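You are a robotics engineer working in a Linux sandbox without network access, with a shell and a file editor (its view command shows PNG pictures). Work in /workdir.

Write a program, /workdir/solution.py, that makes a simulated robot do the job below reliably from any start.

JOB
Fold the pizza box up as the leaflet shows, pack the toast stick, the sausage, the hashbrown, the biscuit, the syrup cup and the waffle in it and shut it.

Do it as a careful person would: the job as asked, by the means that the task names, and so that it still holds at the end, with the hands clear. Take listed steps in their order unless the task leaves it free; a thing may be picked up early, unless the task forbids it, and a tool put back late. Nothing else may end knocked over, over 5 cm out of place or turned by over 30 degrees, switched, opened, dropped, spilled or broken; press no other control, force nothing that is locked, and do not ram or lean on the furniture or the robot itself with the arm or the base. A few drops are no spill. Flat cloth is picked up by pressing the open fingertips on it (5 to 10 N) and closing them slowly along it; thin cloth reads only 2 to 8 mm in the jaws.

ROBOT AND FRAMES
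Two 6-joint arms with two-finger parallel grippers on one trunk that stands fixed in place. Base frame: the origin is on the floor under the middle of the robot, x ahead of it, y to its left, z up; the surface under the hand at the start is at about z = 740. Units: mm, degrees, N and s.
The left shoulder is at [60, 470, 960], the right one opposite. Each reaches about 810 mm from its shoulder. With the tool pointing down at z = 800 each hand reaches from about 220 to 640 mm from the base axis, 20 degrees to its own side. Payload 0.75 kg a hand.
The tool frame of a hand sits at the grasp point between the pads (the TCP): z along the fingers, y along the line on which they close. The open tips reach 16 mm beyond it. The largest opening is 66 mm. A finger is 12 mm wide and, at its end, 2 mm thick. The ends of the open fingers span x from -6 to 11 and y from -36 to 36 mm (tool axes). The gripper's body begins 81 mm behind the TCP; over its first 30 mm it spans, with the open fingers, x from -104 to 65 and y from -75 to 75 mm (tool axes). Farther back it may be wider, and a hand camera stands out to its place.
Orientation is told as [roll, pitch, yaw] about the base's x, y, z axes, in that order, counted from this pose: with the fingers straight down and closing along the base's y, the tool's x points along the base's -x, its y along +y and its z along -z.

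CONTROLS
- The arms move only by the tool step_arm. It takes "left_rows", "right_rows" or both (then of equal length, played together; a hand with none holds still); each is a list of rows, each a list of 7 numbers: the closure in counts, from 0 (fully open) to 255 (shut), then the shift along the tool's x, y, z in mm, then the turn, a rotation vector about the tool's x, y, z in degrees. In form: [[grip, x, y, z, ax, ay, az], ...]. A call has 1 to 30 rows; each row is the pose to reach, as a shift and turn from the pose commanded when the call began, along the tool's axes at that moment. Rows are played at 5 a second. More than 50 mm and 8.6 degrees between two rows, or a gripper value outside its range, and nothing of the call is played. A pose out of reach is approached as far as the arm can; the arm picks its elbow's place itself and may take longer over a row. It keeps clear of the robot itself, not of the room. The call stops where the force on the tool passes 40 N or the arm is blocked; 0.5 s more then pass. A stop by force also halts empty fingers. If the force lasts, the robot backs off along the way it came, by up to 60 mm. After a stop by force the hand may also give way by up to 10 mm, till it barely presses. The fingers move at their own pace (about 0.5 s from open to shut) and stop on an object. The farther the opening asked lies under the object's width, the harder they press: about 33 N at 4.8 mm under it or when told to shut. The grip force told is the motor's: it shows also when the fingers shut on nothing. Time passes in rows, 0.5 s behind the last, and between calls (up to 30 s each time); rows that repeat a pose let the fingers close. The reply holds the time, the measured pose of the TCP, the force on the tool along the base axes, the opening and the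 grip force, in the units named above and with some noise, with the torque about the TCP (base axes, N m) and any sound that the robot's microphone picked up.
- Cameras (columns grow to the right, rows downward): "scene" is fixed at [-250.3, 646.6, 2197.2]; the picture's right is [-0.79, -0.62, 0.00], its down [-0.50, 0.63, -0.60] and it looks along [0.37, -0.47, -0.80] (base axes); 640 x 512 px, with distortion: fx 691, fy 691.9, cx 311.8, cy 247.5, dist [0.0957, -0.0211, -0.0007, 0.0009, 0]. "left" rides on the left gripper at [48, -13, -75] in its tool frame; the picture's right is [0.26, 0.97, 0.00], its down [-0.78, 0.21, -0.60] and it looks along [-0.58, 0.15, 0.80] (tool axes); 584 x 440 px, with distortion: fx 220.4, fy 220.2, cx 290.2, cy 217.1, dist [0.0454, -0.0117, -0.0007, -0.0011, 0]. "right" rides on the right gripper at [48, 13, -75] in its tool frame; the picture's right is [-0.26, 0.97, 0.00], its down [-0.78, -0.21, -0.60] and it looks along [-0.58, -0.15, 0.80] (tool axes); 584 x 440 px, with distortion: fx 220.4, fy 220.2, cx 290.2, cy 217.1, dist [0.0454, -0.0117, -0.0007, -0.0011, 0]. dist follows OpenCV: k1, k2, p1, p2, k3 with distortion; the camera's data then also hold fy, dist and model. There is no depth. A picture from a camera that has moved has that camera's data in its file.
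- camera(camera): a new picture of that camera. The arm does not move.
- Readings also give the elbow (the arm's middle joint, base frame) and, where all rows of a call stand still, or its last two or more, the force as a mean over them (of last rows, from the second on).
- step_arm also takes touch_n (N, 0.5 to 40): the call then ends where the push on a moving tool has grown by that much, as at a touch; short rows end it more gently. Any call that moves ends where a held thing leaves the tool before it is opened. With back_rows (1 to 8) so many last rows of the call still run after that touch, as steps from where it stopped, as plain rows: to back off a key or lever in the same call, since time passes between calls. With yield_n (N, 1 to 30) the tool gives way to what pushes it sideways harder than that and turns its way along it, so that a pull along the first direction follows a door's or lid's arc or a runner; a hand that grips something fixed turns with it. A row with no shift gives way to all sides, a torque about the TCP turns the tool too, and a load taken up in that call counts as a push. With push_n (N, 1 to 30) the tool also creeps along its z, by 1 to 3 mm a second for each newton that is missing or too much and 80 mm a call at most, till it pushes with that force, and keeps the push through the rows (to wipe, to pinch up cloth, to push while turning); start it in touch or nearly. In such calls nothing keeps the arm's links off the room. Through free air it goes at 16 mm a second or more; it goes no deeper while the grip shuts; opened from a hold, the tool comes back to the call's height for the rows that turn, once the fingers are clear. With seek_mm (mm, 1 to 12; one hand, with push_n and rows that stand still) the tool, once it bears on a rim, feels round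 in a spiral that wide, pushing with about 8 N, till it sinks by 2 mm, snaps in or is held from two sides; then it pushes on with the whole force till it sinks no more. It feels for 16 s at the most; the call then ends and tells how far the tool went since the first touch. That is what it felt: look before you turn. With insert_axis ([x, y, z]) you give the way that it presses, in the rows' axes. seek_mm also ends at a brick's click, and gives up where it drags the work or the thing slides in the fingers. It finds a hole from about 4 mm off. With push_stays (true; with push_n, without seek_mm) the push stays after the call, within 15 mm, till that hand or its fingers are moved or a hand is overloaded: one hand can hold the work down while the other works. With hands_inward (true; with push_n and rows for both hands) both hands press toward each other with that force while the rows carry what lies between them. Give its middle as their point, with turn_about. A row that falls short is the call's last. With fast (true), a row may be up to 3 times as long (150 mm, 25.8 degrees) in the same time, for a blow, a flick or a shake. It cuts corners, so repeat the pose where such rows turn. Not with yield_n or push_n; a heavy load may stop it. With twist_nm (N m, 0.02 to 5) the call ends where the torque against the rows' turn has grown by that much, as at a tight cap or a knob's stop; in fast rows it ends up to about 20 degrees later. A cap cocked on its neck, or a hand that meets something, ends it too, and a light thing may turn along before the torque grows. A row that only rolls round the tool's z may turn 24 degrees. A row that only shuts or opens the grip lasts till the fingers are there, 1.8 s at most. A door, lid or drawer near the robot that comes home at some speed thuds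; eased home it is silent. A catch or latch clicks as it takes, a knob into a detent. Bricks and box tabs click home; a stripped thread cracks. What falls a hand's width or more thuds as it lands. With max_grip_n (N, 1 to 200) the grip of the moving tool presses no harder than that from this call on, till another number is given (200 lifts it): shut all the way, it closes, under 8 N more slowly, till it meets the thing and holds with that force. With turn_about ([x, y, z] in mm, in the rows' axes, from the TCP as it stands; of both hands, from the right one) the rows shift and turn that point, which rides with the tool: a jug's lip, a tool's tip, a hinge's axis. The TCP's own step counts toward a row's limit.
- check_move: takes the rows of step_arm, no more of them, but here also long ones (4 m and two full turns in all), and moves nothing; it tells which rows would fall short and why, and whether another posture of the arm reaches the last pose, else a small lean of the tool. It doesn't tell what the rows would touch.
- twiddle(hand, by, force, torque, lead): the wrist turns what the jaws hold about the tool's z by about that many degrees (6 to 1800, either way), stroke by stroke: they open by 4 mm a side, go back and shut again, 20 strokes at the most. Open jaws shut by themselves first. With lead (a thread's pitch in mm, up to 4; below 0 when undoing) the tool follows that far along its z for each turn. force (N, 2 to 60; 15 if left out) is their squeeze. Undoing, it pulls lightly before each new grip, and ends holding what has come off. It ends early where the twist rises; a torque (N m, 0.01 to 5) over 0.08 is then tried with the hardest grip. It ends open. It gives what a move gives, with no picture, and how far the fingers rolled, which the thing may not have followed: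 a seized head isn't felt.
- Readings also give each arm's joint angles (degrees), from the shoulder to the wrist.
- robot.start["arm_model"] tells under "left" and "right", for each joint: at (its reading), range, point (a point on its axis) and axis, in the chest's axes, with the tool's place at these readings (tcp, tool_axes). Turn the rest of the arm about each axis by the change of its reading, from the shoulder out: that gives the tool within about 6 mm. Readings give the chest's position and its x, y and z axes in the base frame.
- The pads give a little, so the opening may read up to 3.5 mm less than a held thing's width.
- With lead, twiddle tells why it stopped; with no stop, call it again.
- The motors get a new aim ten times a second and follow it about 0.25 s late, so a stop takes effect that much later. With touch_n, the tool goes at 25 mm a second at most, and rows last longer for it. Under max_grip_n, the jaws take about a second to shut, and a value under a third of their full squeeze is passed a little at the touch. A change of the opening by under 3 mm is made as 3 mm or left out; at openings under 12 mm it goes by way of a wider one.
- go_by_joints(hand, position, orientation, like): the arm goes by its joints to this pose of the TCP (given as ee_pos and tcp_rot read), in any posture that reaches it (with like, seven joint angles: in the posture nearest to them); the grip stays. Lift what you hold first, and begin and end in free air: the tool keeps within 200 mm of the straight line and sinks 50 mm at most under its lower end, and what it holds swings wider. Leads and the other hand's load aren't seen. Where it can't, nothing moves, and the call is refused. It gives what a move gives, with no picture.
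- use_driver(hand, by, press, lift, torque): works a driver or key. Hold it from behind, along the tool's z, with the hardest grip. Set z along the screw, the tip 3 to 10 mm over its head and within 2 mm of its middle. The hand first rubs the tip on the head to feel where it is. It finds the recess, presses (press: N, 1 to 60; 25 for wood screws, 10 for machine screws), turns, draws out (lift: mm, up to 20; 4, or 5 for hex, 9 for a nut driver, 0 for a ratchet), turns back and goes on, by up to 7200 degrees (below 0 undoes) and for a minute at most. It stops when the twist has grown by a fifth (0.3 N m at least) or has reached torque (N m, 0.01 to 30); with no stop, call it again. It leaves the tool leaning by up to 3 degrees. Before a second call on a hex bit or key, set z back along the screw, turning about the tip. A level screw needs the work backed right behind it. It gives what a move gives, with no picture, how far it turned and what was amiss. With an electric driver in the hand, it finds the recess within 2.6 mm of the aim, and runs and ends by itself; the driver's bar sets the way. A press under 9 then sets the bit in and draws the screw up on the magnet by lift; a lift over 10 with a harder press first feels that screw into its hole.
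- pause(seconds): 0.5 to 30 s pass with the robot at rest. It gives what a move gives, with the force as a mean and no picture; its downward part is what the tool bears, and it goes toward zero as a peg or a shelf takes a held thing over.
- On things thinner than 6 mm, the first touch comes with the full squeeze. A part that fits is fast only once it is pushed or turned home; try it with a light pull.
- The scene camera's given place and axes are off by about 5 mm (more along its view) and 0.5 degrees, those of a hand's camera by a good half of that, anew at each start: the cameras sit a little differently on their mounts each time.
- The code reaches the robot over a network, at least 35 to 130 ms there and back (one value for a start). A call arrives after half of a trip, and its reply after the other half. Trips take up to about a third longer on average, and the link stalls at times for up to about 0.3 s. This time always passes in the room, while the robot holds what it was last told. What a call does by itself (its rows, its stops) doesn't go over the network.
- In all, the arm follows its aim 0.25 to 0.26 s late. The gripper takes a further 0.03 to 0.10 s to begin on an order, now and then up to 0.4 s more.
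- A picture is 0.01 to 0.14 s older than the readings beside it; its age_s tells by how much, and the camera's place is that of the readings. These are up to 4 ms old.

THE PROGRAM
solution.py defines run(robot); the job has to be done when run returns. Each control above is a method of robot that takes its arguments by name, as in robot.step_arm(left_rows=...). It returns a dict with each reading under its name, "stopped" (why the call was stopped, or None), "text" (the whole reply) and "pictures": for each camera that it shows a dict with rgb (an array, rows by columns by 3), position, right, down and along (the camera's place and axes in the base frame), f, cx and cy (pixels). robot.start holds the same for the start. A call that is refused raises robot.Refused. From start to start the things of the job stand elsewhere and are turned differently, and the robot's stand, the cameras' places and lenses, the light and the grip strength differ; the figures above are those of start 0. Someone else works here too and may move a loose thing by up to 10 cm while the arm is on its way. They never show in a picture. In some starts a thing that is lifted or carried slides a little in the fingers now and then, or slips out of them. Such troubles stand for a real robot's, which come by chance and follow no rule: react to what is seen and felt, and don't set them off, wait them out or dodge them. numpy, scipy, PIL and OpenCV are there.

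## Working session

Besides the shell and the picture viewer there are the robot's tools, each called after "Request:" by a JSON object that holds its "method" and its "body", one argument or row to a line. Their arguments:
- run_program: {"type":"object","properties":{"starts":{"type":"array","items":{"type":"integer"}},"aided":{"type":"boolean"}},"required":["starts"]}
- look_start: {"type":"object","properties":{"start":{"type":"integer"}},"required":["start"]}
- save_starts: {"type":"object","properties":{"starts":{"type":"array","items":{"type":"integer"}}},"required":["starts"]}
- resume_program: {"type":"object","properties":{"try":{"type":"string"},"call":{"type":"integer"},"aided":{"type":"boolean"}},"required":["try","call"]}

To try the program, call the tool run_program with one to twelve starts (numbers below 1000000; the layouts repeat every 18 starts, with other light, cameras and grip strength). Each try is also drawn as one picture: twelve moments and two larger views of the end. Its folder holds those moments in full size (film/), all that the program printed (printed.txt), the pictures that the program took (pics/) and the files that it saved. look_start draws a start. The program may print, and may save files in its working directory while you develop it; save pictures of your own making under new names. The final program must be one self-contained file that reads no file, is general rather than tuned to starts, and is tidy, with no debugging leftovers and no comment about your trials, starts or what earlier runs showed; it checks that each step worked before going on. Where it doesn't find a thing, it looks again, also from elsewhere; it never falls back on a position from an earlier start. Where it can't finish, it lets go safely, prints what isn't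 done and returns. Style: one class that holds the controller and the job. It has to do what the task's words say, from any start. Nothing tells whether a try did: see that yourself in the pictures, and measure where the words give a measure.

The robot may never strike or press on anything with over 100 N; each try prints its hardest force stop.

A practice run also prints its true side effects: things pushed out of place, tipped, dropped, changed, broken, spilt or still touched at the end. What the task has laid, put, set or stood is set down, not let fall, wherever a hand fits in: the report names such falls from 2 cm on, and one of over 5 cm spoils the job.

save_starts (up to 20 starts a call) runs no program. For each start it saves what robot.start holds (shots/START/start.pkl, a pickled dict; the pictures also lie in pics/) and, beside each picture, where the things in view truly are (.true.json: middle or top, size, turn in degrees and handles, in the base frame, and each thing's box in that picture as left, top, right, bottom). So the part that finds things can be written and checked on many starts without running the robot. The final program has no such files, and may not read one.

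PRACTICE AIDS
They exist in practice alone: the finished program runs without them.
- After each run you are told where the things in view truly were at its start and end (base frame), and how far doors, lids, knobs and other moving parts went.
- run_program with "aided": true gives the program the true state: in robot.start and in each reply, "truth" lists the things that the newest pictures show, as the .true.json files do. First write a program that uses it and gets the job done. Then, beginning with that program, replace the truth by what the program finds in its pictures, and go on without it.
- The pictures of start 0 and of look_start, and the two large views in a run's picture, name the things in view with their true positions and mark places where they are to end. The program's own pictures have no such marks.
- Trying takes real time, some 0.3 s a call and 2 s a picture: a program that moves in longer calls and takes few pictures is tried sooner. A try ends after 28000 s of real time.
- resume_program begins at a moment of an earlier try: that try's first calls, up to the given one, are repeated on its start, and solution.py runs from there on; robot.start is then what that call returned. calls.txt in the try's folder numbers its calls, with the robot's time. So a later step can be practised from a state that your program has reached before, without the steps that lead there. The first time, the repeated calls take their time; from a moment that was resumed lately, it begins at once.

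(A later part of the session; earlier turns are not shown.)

View /workdir/v/scenes1.png

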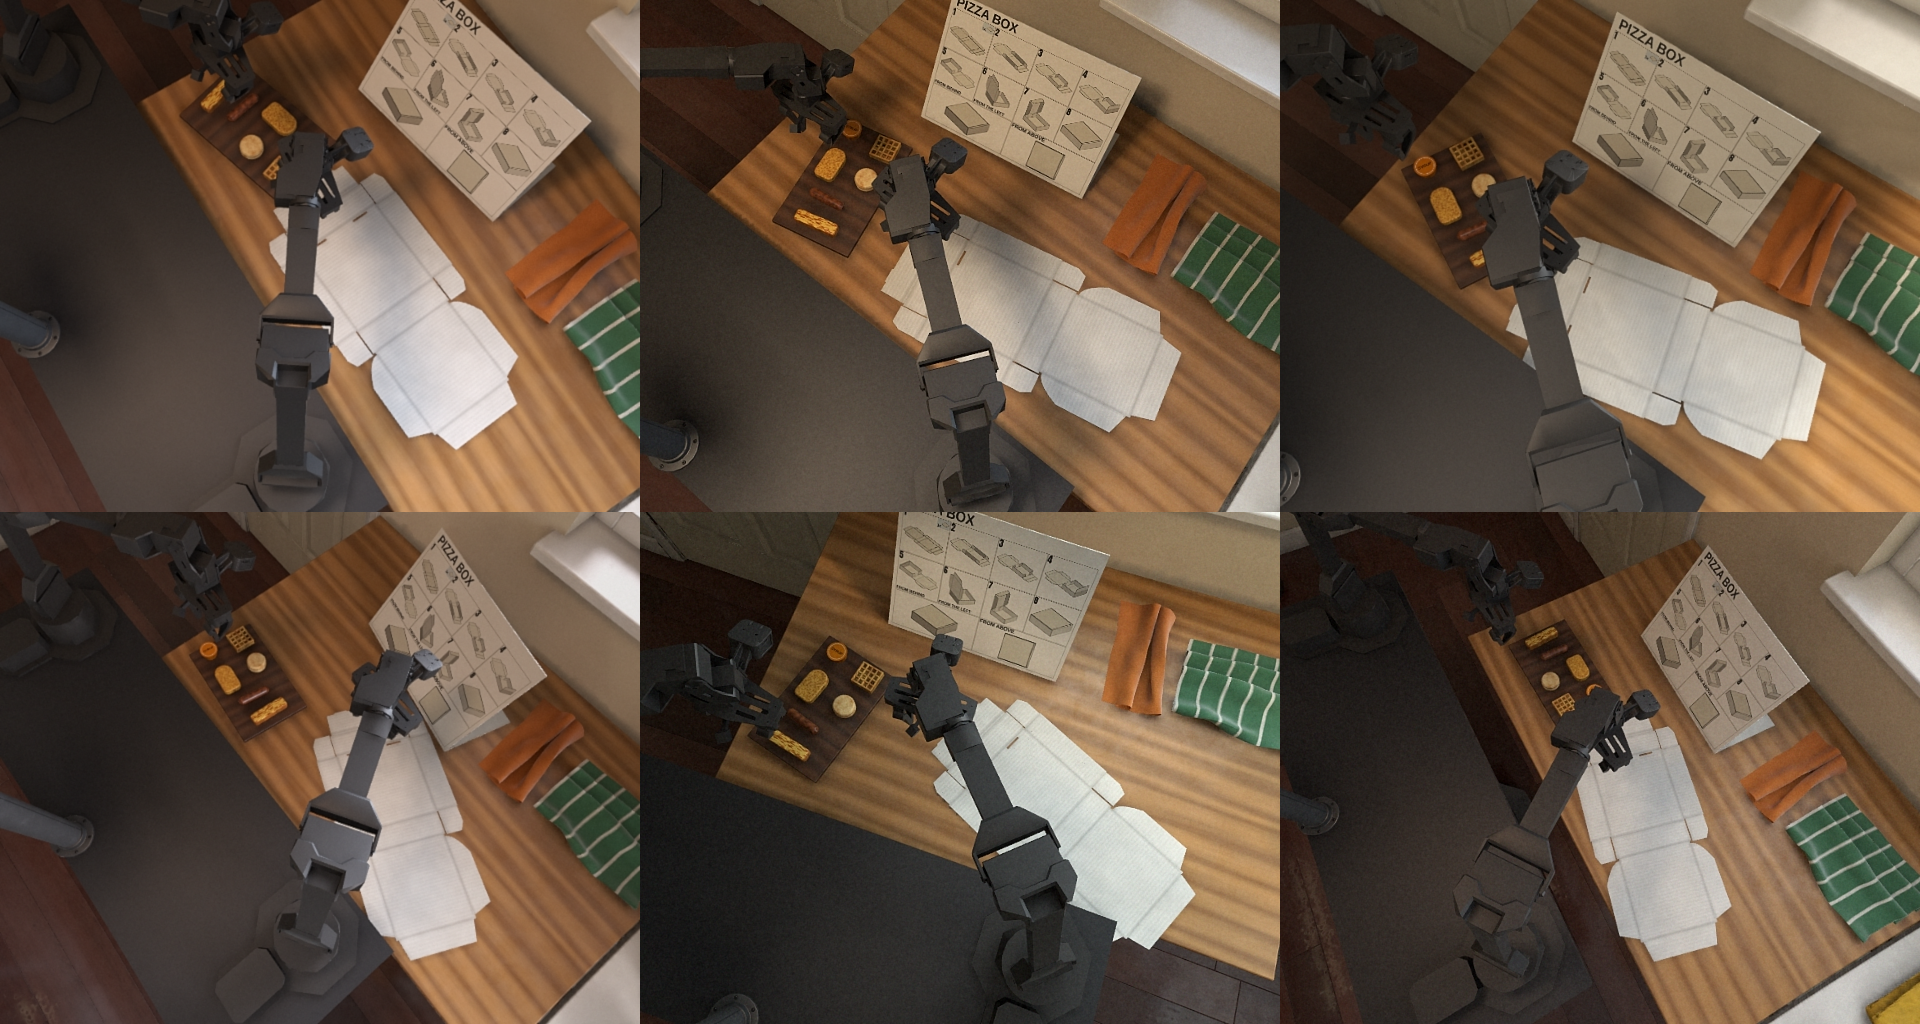

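View /workdir/v/scenes2.png

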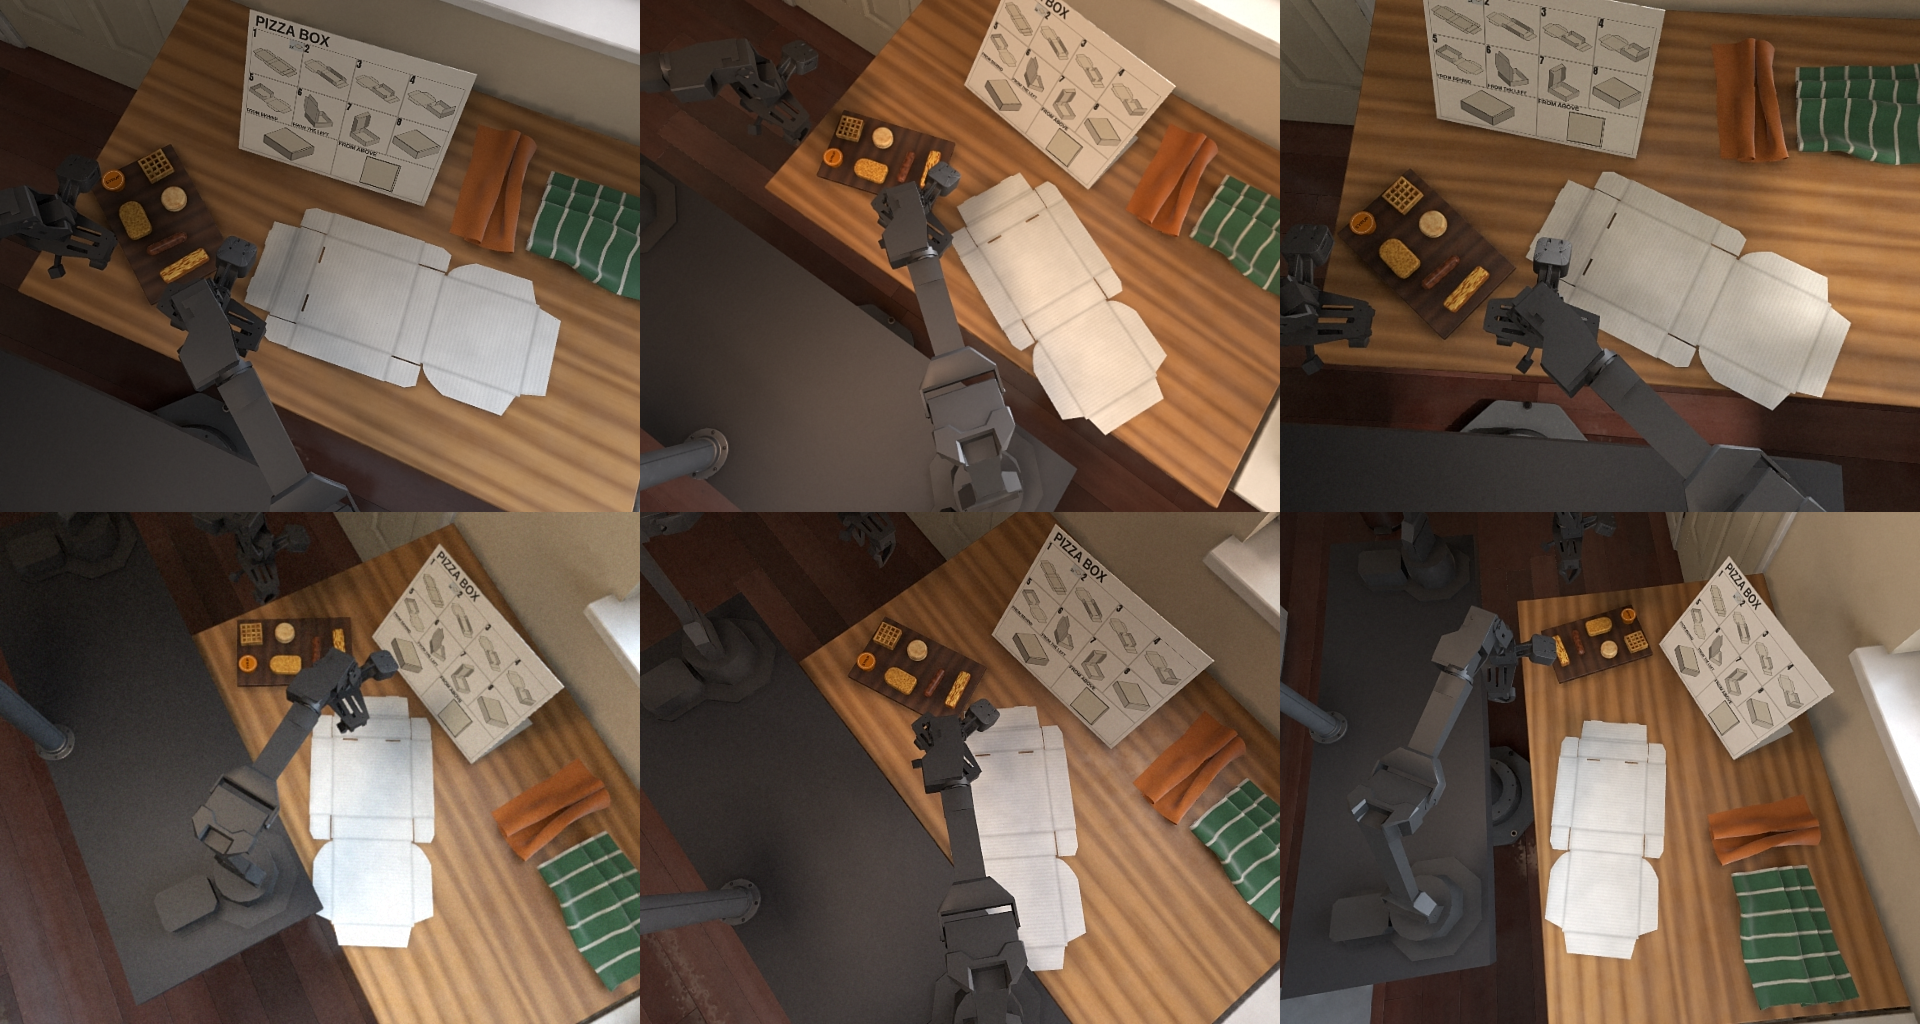

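```bash
cd /workdir; cat > solution.py <<'EOF'
import numpy as np
from scipy.spatial.transform import Rotation as Rot
R0=np.diag([-1.,1,-1])
def rpy(r): return Rot.from_euler('xyz',r,degrees=True).as_matrix()@R0
class C:
    def __init__(s,robot):
        s.r=robot; st=robot.start
        s.cmd={h:(np.array(st[h+'_ee_pos'],float),rpy(st[h+'_tcp_rot'])) for h in('left','right')}
        s.last=st
    def move(s,h,p,R,g=0,step=30,**kw):
        p0,Rc=s.cmd[h]; p=np.array(p,float)
        d=Rc.T@(p-p0); rv=Rot.from_matrix(Rc.T@R).as_rotvec(degrees=True)
        n=int(max(1,np.ceil(np.linalg.norm(d)/step),np.ceil(np.linalg.norm(rv)/7)))
        rows=[[g,*(d*k/n),*(rv*k/n)] for k in range(1,n+1)]
        rows=[[float(x) for x in r] for r in rows]
        o=s.r.step_arm(**{h+'_rows':rows},**kw); s.cmd[h]=(p,R); s.last=o
        print('move',h,p,'->',o['text'].replace('\n',' | '), list(o['pictures']))
        return o
def run(robot):
    c=C(robot)
    print([k for k in robot.start]); print(robot.start.get('truth'))
    print(dir(robot))
    c.move('left',[300,350,1000],rpy([0,0,0]))
    c.move('right',[500,-30,1000],rpy([0,-25,-10]))
    o=robot.camera(camera='right'); print(o['text'], list(o))
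    c.move('right',[560,-60,950],rpy([0,-30,-10]))
    robot.camera(camera='right')
    c.move('right',[600,-20,950],rpy([0,-30,-10]))
    robot.camera(camera='right')
    c.move('right',[600,-130,950],rpy([0,-30,-10]))
    robot.camera(camera='right')
    c.move('right',[380,-200,950],rpy([0,30,0]))
    robot.camera(camera='right')
    c.move('right',[380,-400,950],rpy([0,30,0]))
    robot.camera(camera='right')
    c.move('right',[380,-580,950],rpy([0,30,0]))
    robot.camera(camera='right')
    robot.camera(camera='scene')
EOF
```

```text
(no output)
```

Request:
{"method": "run_program", "body": {
  "starts": [0],
  "aided": true
}}

```text
start 0: the program ran to its end; ended at 15 s after 16 calls; force stops 0; side effects: none; picture: runs/002_start0/film.png
truly, at the start (base frame, mm): pizza box middle [385.0, -298.0, 741.0], turned 172.0 degrees; toast stick middle [312.0, 92.0, 762.0], turned -100.0 degrees; pizza box inside top [384.0, -300.0, 743.0], turned 172.0 degrees; sausage middle [373.0, 90.0, 762.0], turned -105.0 degrees; hashbrown middle [458.0, 108.0, 760.0], turned -14.0 degrees; biscuit middle [440.0, 20.0, 764.0], turned -102.0 degrees; syrup cup middle [552.0, 89.0, 763.0], turned -102.0 degrees; waffle middle [526.0, 3.0, 760.0], turned -99.0 degrees; serving board middle [425.0, 69.0, 746.0], turned -102.0 degrees; pizza box front wall middle [403.0, -171.0, 741.0], turned to -0.0 degrees (shut 90.0, open 0.0); pizza box wall top middle [408.0, -142.0, 741.0], turned to -0.0 degrees (shut 90.0, open 0.0); pizza box inner wall middle [412.0, -113.0, 741.0], turned to 0.0 degrees (shut 90.0, open 0.0); pizza box right front ear middle [282.0, -154.0, 741.0], turned to -0.0 degrees (shut 90.0, open 0.0); pizza box right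 side middle [263.0, -280.0, 741.0], turned to 0.0 degrees (shut 90.0, open 0.0); pizza box left front ear middle [525.0, -190.0, 741.0], turned to -0.0 degrees (shut 90.0, open 0.0); pizza box left side middle [506.0, -316.0, 741.0], turned to 0.0 degrees (shut 90.0, open 0.0)
truly, at the end (base frame, mm): pizza box middle [385.0, -298.0, 741.0], turned 172.0 degrees; toast stick middle [312.0, 92.0, 762.0], turned -100.0 degrees; pizza box inside top [384.0, -300.0, 743.0], turned 172.0 degrees; sausage middle [373.0, 90.0, 762.0], turned -105.0 degrees; hashbrown middle [458.0, 108.0, 760.0], turned -14.0 degrees; biscuit middle [440.0, 20.0, 764.0], turned -102.0 degrees; syrup cup middle [552.0, 89.0, 763.0], turned -102.0 degrees; waffle middle [526.0, 3.0, 760.0], turned -99.0 degrees; pizza box lid flap middle [330.0, -664.0, 741.0], turned to 0.0 degrees (shut 90.0, open 0.0); pizza box lid middle [348.0, -547.0, 741.0], turned to 0.0 degrees (shut 90.0, open 0.0); pizza box left lid wing middle [459.0, -567.0, 741.0], turned to 0.0 degrees (shut 90.0, open 0.0); pizza box right lid wing middle [235.0, -534.0, 741.0], turned to 0.0 degrees (shut 90.0, open 0.0); pizza box back wall middle [366.0, -425.0, 741.0], turned to -0.0 degrees (shut 90.0, open 0.0); pizza box left back ear middle [488.0, -442.0, 741.0], turned to 0.0 degrees (shut 90.0, open 0.0); pizza box right back ear middle [244.0, -406.0, 741.0], turned to 0.0 degrees (shut 90.0, open 0.0); serving board middle [425.0, 69.0, 746.0], turned -102.0 degrees
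truly, parts that move: pizza box front wall turns from 90 (shut) to 0 (open) degrees: -0 at the start, -0 to -0 on the way, -0 at the end; pizza box wall top turns from 90 (shut) to 0 (open) degrees: -0 at the start, -0 to -0 on the way, -0 at the end; pizza box inner wall turns from 90 (shut) to 0 (open) degrees: 0 at the start, 0 to 0 on the way, 0 at the end; pizza box right front ear turns from 90 (shut) to 0 (open) degrees: -0 at the start, -0 to -0 on the way, -0 at the end; pizza box right side turns from 90 (shut) to 0 (open) degrees: 0 at the start, 0 to 0 on the way, 0 at the end; pizza box left front ear turns from 90 (shut) to 0 (open) degrees: -0 at the start, -0 to -0 on the way, -0 at the end; pizza box left side turns from 90 (shut) to 0 (open) degrees: 0 at the start, 0 to 0 on the way, 0 at the end; pizza box back wall turns from 90 (shut) to 0 (open) degrees: -0 at the start, -0 to -0 on the way, -0 at the end
s: [[1.0, 0.0, 0.0], [0.0, 1.0, 0.0], [0.0, 0.0, 1.0]] []
move right [ 380. -200.  950.] -> time_s: 10.7 | left_ee_pos: [299.3, 349.0, 998.5] | left_tcp_rot: [-0.4, 0.4, 0.0] | left_contact_force: [1.9, -1.4, -0.7] | left_ft_torque: [0.0, 0.03, 0.0] | left_width: 66.0 | left_gripper_force: 0.0 | left_joint angles: [26.4, -15.6, 0.0, 118.5, 0.6, 77.4, 26.3] | left_elbow: [39.1, 480.1, 1265.0] | right_ee_pos: [339.9, -247.3, 953.6] | right_tcp_rot: [0.1, 32.3, 1.1] | right_contact_force: [3.9, 2.0, -0.6] | right_ft_torque: [0.02, -0.11, 0.01] | right_width: 66.0 | right_gripper_force: 0.1 | right_joint angles: [30.1, 21.0, 0.0, 87.8, 15.4, 99.8, 27.8] | right_elbow: [201.1, -387.8, 1219.1] | right joints allow a turn about the tool's z of: [140.0, -200.0] | chest position: [-0.0, -0.0, 960.0] | chest axes: [[1.0, 0.0, 0.0], [0.0, 1.0, 0.0], [0.0,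 0.0, 1.0]] []
move right [ 380. -400.  950.] -> time_s: 12.7 | left_ee_pos: [299.2, 349.0, 998.5] | left_tcp_rot: [-0.4, 0.4, 0.0] | left_contact_force: [2.2, -0.5, -0.4] | left_ft_torque: [0.05, -0.01, 0.0] | left_width: 66.0 | left_gripper_force: 0.1 | left_joint angles: [26.4, -15.7, 0.0, 118.5, 0.6, 77.4, 26.3] | left_elbow: [39.1, 480.1, 1265.0] | right_ee_pos: [340.5, -448.9, 953.5] | right_tcp_rot: [1.2, 33.0, 1.5] | right_contact_force: [4.8, 0.7, 1.1] | right_ft_torque: [0.04, 0.07, 0.0] | right_width: 66.0 | right_gripper_force: 0.1 | right_joint angles: [2.9, 11.0, 0.0, 102.9, 2.0, 99.0, 1.4] | right_elbow: [176.2, -464.0, 1242.9] | right joints allow a turn about the tool's z of: [170.0, -170.0] | chest position: [-0.0, -0.0, 960.0] | chest axes: [[1.0, 0.0, 0.0], [0.0, 1.0, 0.0], [0.0, 0.0, 1.0]] []
move right [ 380. -580.  950.] -> time_s: 14.5 | left_ee_pos: [299.2, 349.1, 998.4] | left_tcp_rot: [-0.4, 0.4, 0.0] | left_contact_force: [1.5, -1.5, 0.5] | left_ft_torque: [0.03, 0.05, 0.03] | left_width: 66.0 | left_gripper_force: 0.1 | left_joint angles: [26.4, -15.7, 0.0, 118.5, 0.6, 77.4, 26.2] | left_elbow: [39.1, 481.0, 1265.1] | right_ee_pos: [341.1, -626.8, 953.2] | right_tcp_rot: [1.8, 32.3, 1.8] | right_contact_force: [-3.4, 1.2, -1.2] | right_ft_torque: [0.04, -0.05, -0.01] | right_width: 66.0 | right_gripper_force: 0.1 | right_joint angles: [-22.4, 16.1, 0.0, 95.4, -11.1, 99.0, -22.4] | right_elbow: [189.9, -522.9, 1232.2] | right joints allow a turn about the tool's z of: [190.0, -150.0] | chest position: [-0.0, -0.0, 960.0] | chest axes: [[1.0, 0.0, 0.0], [0.0, 1.0, 0.0], [0.0, 0.0, 1.0]] []
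```

```bash
cd /workdir; ls -R runs/002_start0; cat runs/002_start0/calls.txt; cut -c1-900 runs/002_start0/printed.txt
```

```text
runs/002_start0:
calls.txt
film
film.png
pics
printed.txt
solution.py

runs/002_start0/film:
00_0s.png
01_0s.png
02_6s.png
03_6s.png
04_6s.png
05_13s.png
06_13s.png
07_15s.png
08_15s.png
09_15s.png
10_15s.png
11_15s.png

runs/002_start0/pics:
000_left.json
000_left.png
000_right.json
000_right.png
000_scene.json
000_scene.png
003_right.json
003_right.png
006_right.json
006_right.png
008_right.json
008_right.png
010_right.json
010_right.png
012_right.json
012_right.png
015_right.json
015_right.png
017_right.json
017_right.png
018_scene.json
018_scene.png
1 2.4 s step_arm
2 4.6 s step_arm
3 4.6 s camera
4 5.8 s step_arm
5 5.9 s camera
6 6.7 s step_arm
7 6.8 s camera
8 8.2 s step_arm
9 8.3 s camera
10 10.7 s step_arm
11 10.7 s camera
12 12.7 s step_arm
13 12.7 s camera
14 14.5 s step_arm
15 14.6 s camera
16 14.6 s camera
['stopped', 'text', 'time_s', 'left_ee_pos', 'left_tcp_rot', 'left_contact_force', 'left_ft_torque', 'left_width', 'left_gripper_force', 'left_joint angles', 'left_elbow', 'right_ee_pos', 'right_tcp_rot', 'right_contact_force', 'right_ft_torque', 'right_width', 'right_gripper_force', 'right_joint angles', 'right_elbow', 'chest position', 'chest axes', 'truth', 'pictures', 'arm_model']
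[{'name': 'pizza box', 'centre': [385.0, -298.0, 741.0], 'size': [193.0, 203.0, 3.0], 'yaw': 172.0, 'tilt': 0, 'foot_top_z': [740.0, 743.0]}, {'name': 'toast stick', 'centre': [312.0, 92.0, 762.0], 'size': [99.0, 27.0, 20.0], 'yaw': -100.0, 'tilt': 0, 'foot_top_z': [752.0, 772.0]}, {'name': 'pizza box inside', 'top': [384.0, -300.0, 743.0], 'size': [166.0, 166.0], 'yaw': 172.0}, {'name': 'sausage', 'centre': [373.0, 90.0, 762.0], 'size': [85.0, 20.0, 20.0], 'yaw': -105.0, 'tilt': 0, 'foot_top_z': [752.0, 772.0]}, {'name': 'hashbrown', 'centre': [458.0, 108.0, 760.0], 'size': [80.0, 48.0, 17.0], 'yaw': -14.0, 'tilt': 0, 'foot_top_z': [752.0, 769.0]}, {'name': 'biscuit', 'centre': [440.0, 20.0, 764.0], 'size': [51.0, 51.0, 24.0], 'yaw': -102.0, 'tilt': 0, 'foot_top_z': [752.0, 776.0]}, {'name': 'syrup cup', 'centre': [552.0, 89.0, 763.0], 'size': [46.0, 46.0, 22.0], 'yaw': -102.0, 'tilt': 
['Refused', '__class__', '__delattr__', '__dict__', '__dir__', '__doc__', '__eq__', '__firstlineno__', '__format__', '__ge__', '__getattr__', '__getattribute__', '__getstate__', '__gt__', '__hash__', '__init__', '__init_subclass__', '__le__', '__lt__', '__module__', '__ne__', '__new__', '__reduce__', '__reduce_ex__', '__repr__', '__setattr__', '__sizeof__', '__static_attributes__', '__str__', '__subclasshook__', '__weakref__', '_answer', '_n', 'start']
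move left [ 300.  350. 1000.] -> time_s: 2.4 | left_ee_pos: [300.3, 348.5, 998.8] | left_tcp_rot: [-0.4, 0.4, 0.2] | left_contact_force: [2.1, -1.4, 1.1] | left_ft_torque: [0.08, 0.08, 0.02] | left_width: 66.0 | left_gripper_force: 0.0 | left_joint angles: [26.4, -15.4, 0.0, 118.2, 0.6, 77.4, 26.4] | left_elbow: [40.0, 480.0, 1265.0] | right_ee_pos: [369.5, -194.1, 1026.8] | right_tcp_rot: [-0.5, 0.6, 0.3] | right_contact_force: [-0.8, -1.5, -0.2] | right_ft_torque: [0.07, -0.01, -0.01] | right_width: 66.0 | right_gripper_force: 0.1 | right_joint angles: [41.7, 11.5, 0.0, 81.5, 0.0, 87.9, 41.4] | right_elbow: [148.1, -392.1, 1241.9] | left joints allow a turn about the tool's z of: [200.0, -150.0] | chest position: [-0.0, -0.0, 960.0] | chest axes: [[1.0, 0.0, 0.0], [0.0, 1.0, 0.0], [0.0, 0.0, 1.0]] []
move right [ 500.  -30. 1000.] -> time_s: 4.6 | left_ee_pos: [299.9, 348.8, 998.8] | left_tcp_rot: [-0.4, 0.4, 0.0] | left_contact_force: [3.2, -1.1, 0.0] | left_ft_torque: [0.0, 0.02, -0.01] | left_width: 66.0 | left_gripper_force: 0.0 | left_joint angles: [26.4, -15.5, 0.0, 118.4, 0.6, 77.4, 26.3] | left_elbow: [39.1, 480.1, 1265.0] | right_ee_pos: [488.2, -46.6, 1003.0] | right_tcp_rot: [-0.3, -22.5, -9.1] | right_contact_force: [-0.9, -2.2, -0.5] | right_ft_torque: [0.06, -0.03, 0.05] | right_width: 66.0 | right_gripper_force: 0.0 | right_joint angles: [51.0, 55.6, 0.0, 13.5, -19.8, 99.0, 54.9] | right_elbow: [236.9, -251.1, 1081.0] | right hand out of reach, approached as far as the arm can: row 8 (row 8: the arm is stretched; short by 22.0 mm and 3.0 degrees) | right joints allow a turn about the tool's z of: [120.0, -230.0] | chest position: [-0.0, -0.0, 960.0] | chest axes: [[1.0
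taken ['stopped', 'text', 'taken', 'truth', 'pictures']
move right [560. -60. 950.] -> time_s: 5.8 | left_ee_pos: [299.6, 348.7, 998.6] | left_tcp_rot: [-0.4, 0.4, 0.0] | left_contact_force: [1.3, -0.7, 0.4] | left_ft_torque: [0.0, 0.03, -0.01] | left_width: 66.0 | left_gripper_force: 0.0 | left_joint angles: [26.4, -15.6, 0.0, 118.4, 0.6, 77.4, 26.3] | left_elbow: [39.1, 480.1, 1265.0] | right_ee_pos: [544.9, -74.8, 936.7] | right_tcp_rot: [-1.3, -26.5, -8.6] | right_contact_force: [6.4, 6.8, 0.7] | right_ft_torque: [-0.03, 0.06, -0.03] | right_width: 66.0 | right_gripper_force: 0.0 | right_joint angles: [46.1, 52.4, 0.0, 33.9, -22.5, 79.6, 56.3] | right_elbow: [250.0, -273.2, 1096.1] | right joints allow a turn about the tool's z of: [110.0, -230.0] | chest position: [-0.0, -0.0, 960.0] | chest axes: [[1.0, 0.0, 0.0], [0.0, 1.0, 0.0], [0.0, 0.0, 1.0]] []
move right [600. -20. 950.] -> time_s: 6.7 | left_ee_pos: [299.6, 348.8, 998.6] | left_tcp_rot: [-0.4, 0.4, 0.0] | left_contact_force: [1.8, -1.0, 1.0] | left_ft_torque: [0.0, 0.03, 0.0] | left_width: 66.0 | left_gripper_force: 0.0 | left_joint angles: [26.4, -15.6, 0.0, 118.4, 0.6, 77.4, 26.3] | left_elbow: [39.1, 480.1, 1265.0] | right_ee_pos: [554.2, -66.4, 950.0] | right_tcp_rot: [-0.2, -27.5, -9.0] | right_contact_force: [-3.5, -3.4, -0.5] | right_ft_torque: [0.04, -0.12, 0.01] | right_width: 66.0 | right_gripper_force: 0.1 | right_joint angles: [46.1, 59.4, 0.0, 17.9, -22.4, 86.6, 53.3] | right_elbow: [260.1, -261.9, 1061.0] | right hand out of reach, approached as far as the arm can: row 1 (row 1: the arm is stretched; short by 16.0 mm and 0.0 degrees) | right joints allow a turn about the tool's z of: [120.0, -220.0] | chest position: [-0.0, -0.0, 960.0] | chest axes: [[1.0, 0.0,
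move right [ 600. -130.  950.] -> time_s: 8.2 | left_ee_pos: [299.5, 348.8, 998.5] | left_tcp_rot: [-0.4, 0.4, 0.0] | left_contact_force: [2.3, 0.1, 0.2] | left_ft_torque: [0.02, 0.05, 0.04] | left_width: 66.0 | left_gripper_force: 0.0 | left_joint angles: [26.4, -15.6, 0.0, 118.4, 0.6, 77.4, 26.3] | left_elbow: [39.1, 480.1, 1265.0] | right_ee_pos: [557.3, -176.8, 936.2] | right_tcp_rot: [-1.0, -26.6, -9.0] | right_contact_force: [5.2, 3.9, 0.2] | right_ft_torque: [-0.06, 0.04, -0.01] | right_width: 66.0 | right_gripper_force: 0.1 | right_joint angles: [37.2, 34.7, 0.0, 66.4, -22.2, 62.4, 53.9] | right_elbow: [234.9, -337.2, 1173.0] | right joints allow a turn about the tool's z of: [120.0, -220.0] | chest position: [-0.0, -0.0, 960.0] | chest axes: [[1.0, 0.0, 0.0], [0.0, 1.0, 0.0], [0.0, 0.0, 1.0]] []
move right [ 380. -200.  950.] -> time_s: 10.7 | left_ee_pos: [299.3, 349.0, 998.5] | left_tcp_rot: [-0.4, 0.4, 0.0] | left_contact_force: [1.9, -1.4, -0.7] | left_ft_torque: [0.0, 0.03, 0.0] | left_width: 66.0 | left_gripper_force: 0.0 | left_joint angles: [26.4, -15.6, 0.0, 118.5, 0.6, 77.4, 26.3] | left_elbow: [39.1, 480.1, 1265.0] | right_ee_pos: [339.9, -247.3, 953.6] | right_tcp_rot: [0.1, 32.3, 1.1] | right_contact_force: [3.9, 2.0, -0.6] | right_ft_torque: [0.02, -0.11, 0.01] | right_width: 66.0 | right_gripper_force: 0.1 | right_joint angles: [30.1, 21.0, 0.0, 87.8, 15.4, 99.8, 27.8] | right_elbow: [201.1, -387.8, 1219.1] | right joints allow a turn about the tool's z of: [140.0, -200.0] | chest position: [-0.0, -0.0, 960.0] | chest axes: [[1.0, 0.0, 0.0], [0.0, 1.0, 0.0], [0.0, 0.0, 1.0]] []
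move right [ 380. -400.  950.] -> time_s: 12.7 | left_ee_pos: [299.2, 349.0, 998.5] | left_tcp_rot: [-0.4, 0.4, 0.0] | left_contact_force: [2.2, -0.5, -0.4] | left_ft_torque: [0.05, -0.01, 0.0] | left_width: 66.0 | left_gripper_force: 0.1 | left_joint angles: [26.4, -15.7, 0.0, 118.5, 0.6, 77.4, 26.3] | left_elbow: [39.1, 480.1, 1265.0] | right_ee_pos: [340.5, -448.9, 953.5] | right_tcp_rot: [1.2, 33.0, 1.5] | right_contact_force: [4.8, 0.7, 1.1] | right_ft_torque: [0.04, 0.07, 0.0] | right_width: 66.0 | right_gripper_force: 0.1 | right_joint angles: [2.9, 11.0, 0.0, 102.9, 2.0, 99.0, 1.4] | right_elbow: [176.2, -464.0, 1242.9] | right joints allow a turn about the tool's z of: [170.0, -170.0] | chest position: [-0.0, -0.0, 960.0] | chest axes: [[1.0, 0.0, 0.0], [0.0, 1.0, 0.0], [0.0, 0.0, 1.0]] []
move right [ 380. -580.  950.] -> time_s: 14.5 | left_ee_pos: [299.2, 349.1, 998.4] | left_tcp_rot: [-0.4, 0.4, 0.0] | left_contact_force: [1.5, -1.5, 0.5] | left_ft_torque: [0.03, 0.05, 0.03] | left_width: 66.0 | left_gripper_force: 0.1 | left_joint angles: [26.4, -15.7, 0.0, 118.5, 0.6, 77.4, 26.2] | left_elbow: [39.1, 481.0, 1265.1] | right_ee_pos: [341.1, -626.8, 953.2] | right_tcp_rot: [1.8, 32.3, 1.8] | right_contact_force: [-3.4, 1.2, -1.2] | right_ft_torque: [0.04, -0.05, -0.01] | right_width: 66.0 | right_gripper_force: 0.1 | right_joint angles: [-22.4, 16.1, 0.0, 95.4, -11.1, 99.0, -22.4] | right_elbow: [189.9, -522.9, 1232.2] | right joints allow a turn about the tool's z of: [190.0, -150.0] | chest position: [-0.0, -0.0, 960.0] | chest axes: [[1.0, 0.0, 0.0], [0.0, 1.0, 0.0], [0.0, 0.0, 1.0]] []
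```

View /workdir/runs/002_start0/film.png

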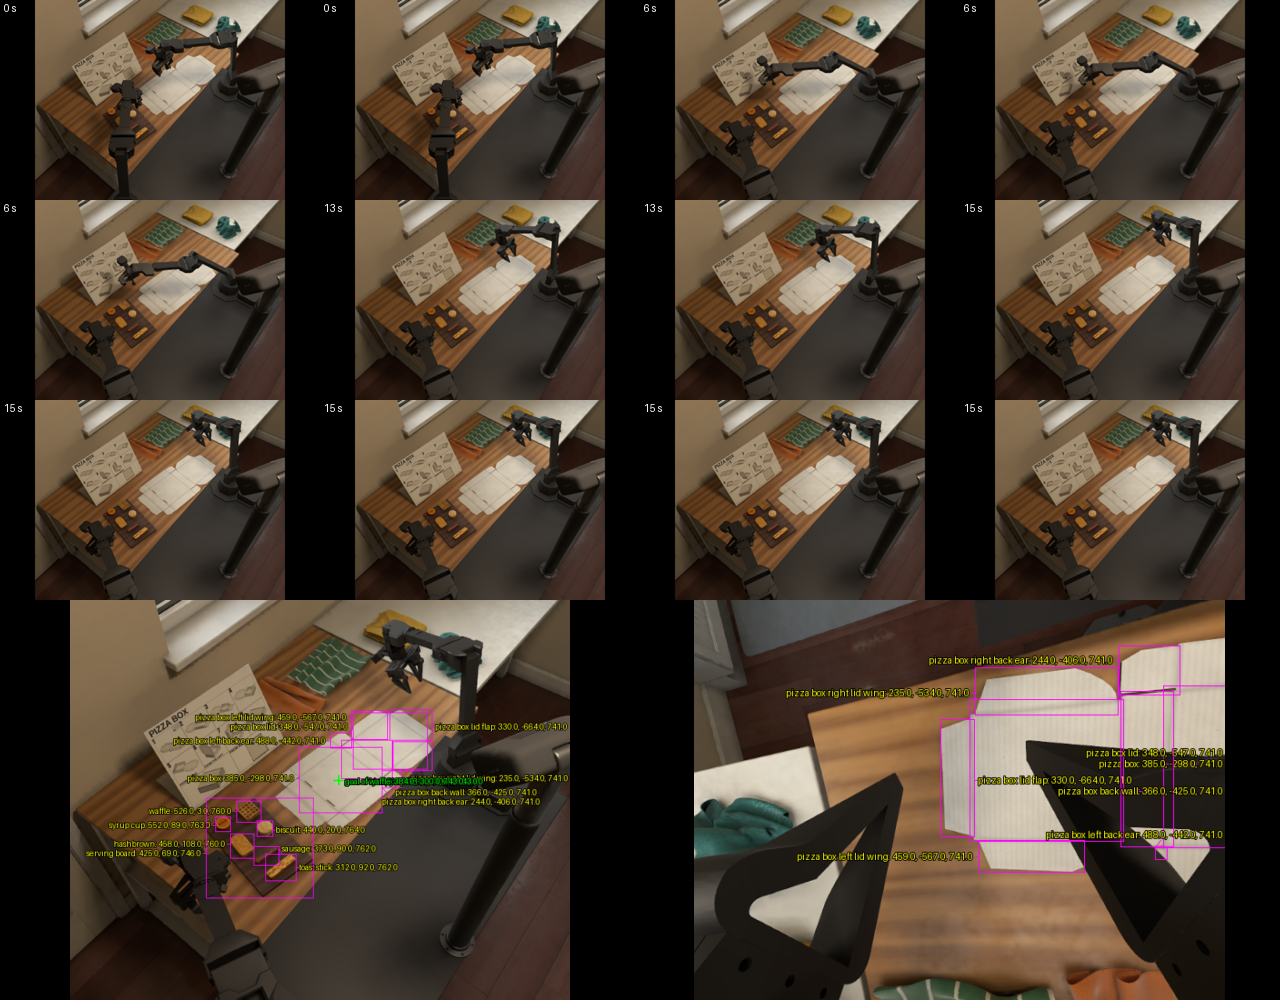

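```bash
cd /workdir; python3 -c "
from PIL import Image
p='runs/002_start0/pics/'
W=Image.new('RGB',(584*3,440*2))
for j,n in enumerate(['003','006','008','010','012','015']):
    im=Image.open(p+n+'_right.png').convert('RGB').rotate(180)
    W.paste(im,((j%3)*584,(j//3)*440))
W.save('v/a.png')
"
```

```text
(no output)
```

View /workdir/v/a.png

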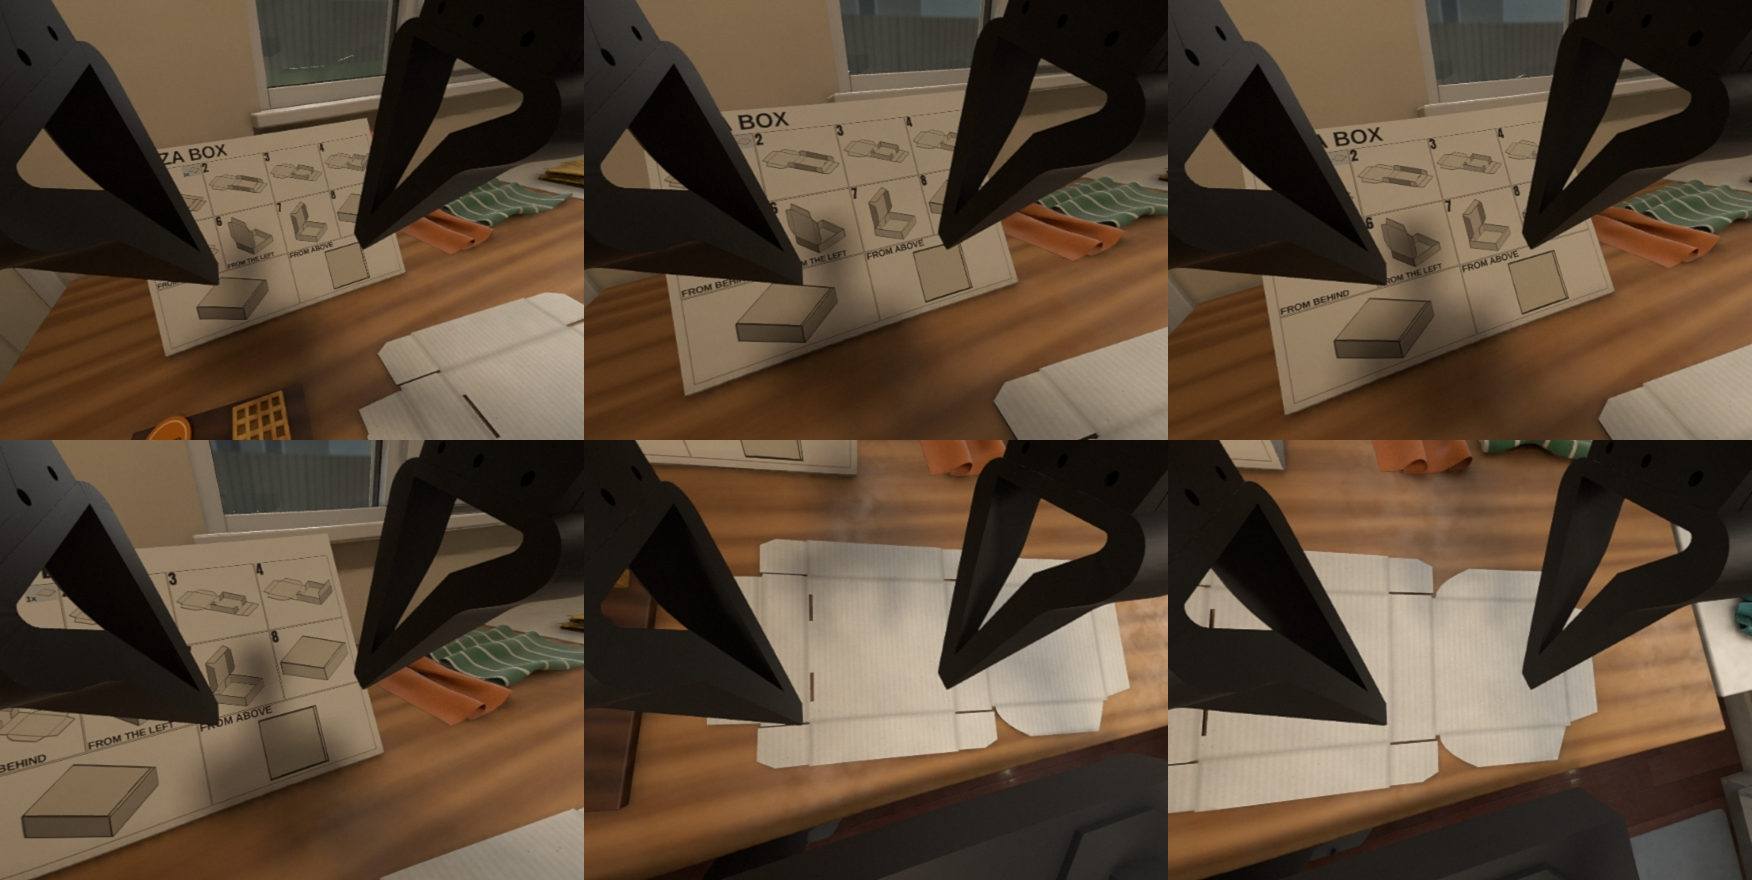

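```bash
cd /workdir; cat > cam.py <<'EOF'
import numpy as np, json, cv2
from PIL import Image
def load(path):
    c=json.load(open(path+'.json')); 
    for k in('position','right','down','along','dist'): c[k]=np.array(c[k],float)
    c['rgb']=np.array(Image.open(path+'.png').convert('RGB')); return c
def K(c): return np.array([[c['f'],0,c['cx']],[0,c['fy'],c['cy']],[0,0,1]])
def Rm(c): return np.array([c['right'],c['down'],c['along']])
def ray(c,uv):
    n=cv2.undistortPoints(np.array(uv,float).reshape(-1,1,2),K(c),c['dist']).reshape(-1,2)
    d=np.c_[n,np.ones(len(n))]@Rm(c); return d/np.linalg.norm(d,axis=1)[:,None]
def plane(c,uv,z):
    d=ray(c,uv); return c['position']+d*((z-c['position'][2])/d[:,2])[:,None]
def proj(c,P):
    q=(np.array(P,float).reshape(-1,3)-c['position'])@Rm(c).T
    x=q[:,0]/q[:,2];y=q[:,1]/q[:,2];r=x*x+y*y;k1,k2,p1,p2,k3=c['dist']
    r=np.minimum(r,4)
    g=1+k1*r+k2*r*r+k3*r**3
    return np.c_[c['f']*(x*g+2*p1*x*y+p2*(r+2*x*x))+c['cx'],c['fy']*(y*g+p1*(r+2*y*y)+2*p2*x*y)+c['cy']]
def warp(c,o,ex,ey,w,h):
    j,i=np.meshgrid(np.arange(w),np.arange(h))
    P=np.array(o)+j[...,None]*np.array(ex)+i[...,None]*np.array(ey)
    uv=proj(c,P.reshape(-1,3)).reshape(h,w,2).astype(np.float32)
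    return cv2.remap(c['rgb'],uv[...,0],uv[...,1],cv2.INTER_CUBIC)
EOF
python3 -c "
from cam import *
c=load('shots/1/pics/000_scene')
print(plane(c,[[356,133],[484,241]],740))
c=load('shots/0/pics/000_scene')
print(plane(c,[[156,270],[275,179]],740))
for s,a,b in [(2,(296,103),(457,196)),(9,(369,110),(448,239)),(10,(249,111),(417,169)),(15,(373,125),(473,251)),(16,(352,123),(471,235)),(12,(239,147),(428,206))]:
  c=load(f'shots/{s}/pics/000_scene'); print(s,plane(c,[a,b],740).round())
"
```

```text
[[ 609.72613382  194.26531562  740.        ]
 [ 677.05402974 -210.07933133  740.        ]]
[[ 686.23942838   98.3509231   740.        ]
 [ 648.44199276 -328.87538388  740.        ]]
2 [[ 736.  106.  740.]
 [ 704. -314.  740.]]
9 [[ 713.   65.  740.]
 [ 613. -354.  740.]]
10 [[ 650.   57.  740.]
 [ 638. -366.  740.]]
15 [[ 598.  -29.  740.]
 [ 655. -443.  740.]]
16 [[ 620.  197.  740.]
 [ 662. -220.  740.]]
12 [[ 742.  108.  740.]
 [ 774. -319.  740.]]
```

```bash
cd /workdir; python3 -c "
from cam import *
c=load('shots/1/pics/000_scene')
B=plane(c,[[356,133],[484,241]],740)
for z in range(900,1060,20):
    T=plane(c,[[416,21],[584,149]],z)
    print(z,T.round(),np.linalg.norm(T[0]-T[1]).round(),np.linalg.norm(T-B,axis=1).round())
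print(np.linalg.norm(B[0]-B[1]))
"
```

```text
900 [[ 824.  273.  900.]
 [ 899. -184.  900.]] 462.0 [279. 274.]
920 [[ 810.  262.  920.]
 [ 883. -185.  920.]] 453.0 [278. 275.]
940 [[ 796.  251.  940.]
 [ 867. -186.  940.]] 443.0 [279. 277.]
960 [[ 782.  241.  960.]
 [ 852. -187.  960.]] 433.0 [283. 282.]
980 [[ 768.  230.  980.]
 [ 836. -188.  980.]] 423.0 [289. 289.]
1000 [[ 753.  219. 1000.]
 [ 820. -189. 1000.]] 414.0 [298. 298.]
1020 [[ 739.  209. 1020.]
 [ 804. -190. 1020.]] 404.0 [309. 308.]
1040 [[ 725.  198. 1040.]
 [ 789. -191. 1040.]] 394.0 [322. 321.]
409.9117454887075
```

```bash
cd /workdir; cat > solution.py <<'EOF'
import numpy as np
from scipy.spatial.transform import Rotation as Rot
R0=np.diag([-1.,1,-1])
def rpy(r): return Rot.from_euler('xyz',r,degrees=True).as_matrix()@R0
class C:
    def __init__(s,robot):
        s.r=robot; st=robot.start
        s.cmd={h:(np.array(st[h+'_ee_pos'],float),rpy(st[h+'_tcp_rot'])) for h in('left','right')}
        s.last=st
    def move(s,h,p,R,g=0,step=30,**kw):
        p0,Rc=s.cmd[h]; p=np.array(p,float)
        d=Rc.T@(p-p0); rv=Rot.from_matrix(Rc.T@R).as_rotvec(degrees=True)
        n=int(max(1,np.ceil(np.linalg.norm(d)/step),np.ceil(np.linalg.norm(rv)/7)))
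        rows=[[g,*(d*k/n),*(rv*k/n)] for k in range(1,n+1)]
        rows=[[float(x) for x in r] for r in rows]
        ck=s.r.check_move(**{h+'_rows':rows}); print('CHECK',ck)
        if 'short' in ck['text'] and 'by' in ck['text']: return
        o=s.r.step_arm(**{h+'_rows':rows},**kw); s.cmd[h]=(p,R); s.last=o
        print('move',h,p.round(),'->',o[h+'_ee_pos'],o[h+'_tcp_rot'],o['stopped'])
        return o
def run(robot):
    c=C(robot)
    B=np.array([610,194,740.]); U=np.array([67,-404,0.]); V=np.array([143,25,260.])
    n=np.cross(U,V); n/=np.linalg.norm(n); print(n)
    for h,us in(('left',(.14,.38)),('right',(.62,.86))):
        home=c.cmd[h]
        for u in us:
            for v in (.72,.45):
                P=B+u*U+v*V
                R=rpy([0,-35,9.5+(-15 if h=='left' else 15)])
                cam=P+n*125+V/298*10
                tcp=cam-R@np.array([48,-13 if h=='left' else 13,-75])
                c.move(h,tcp,R)
                robot.camera(camera=h)
        c.move(h,*home)
EOF
```

```text
(no output)
```

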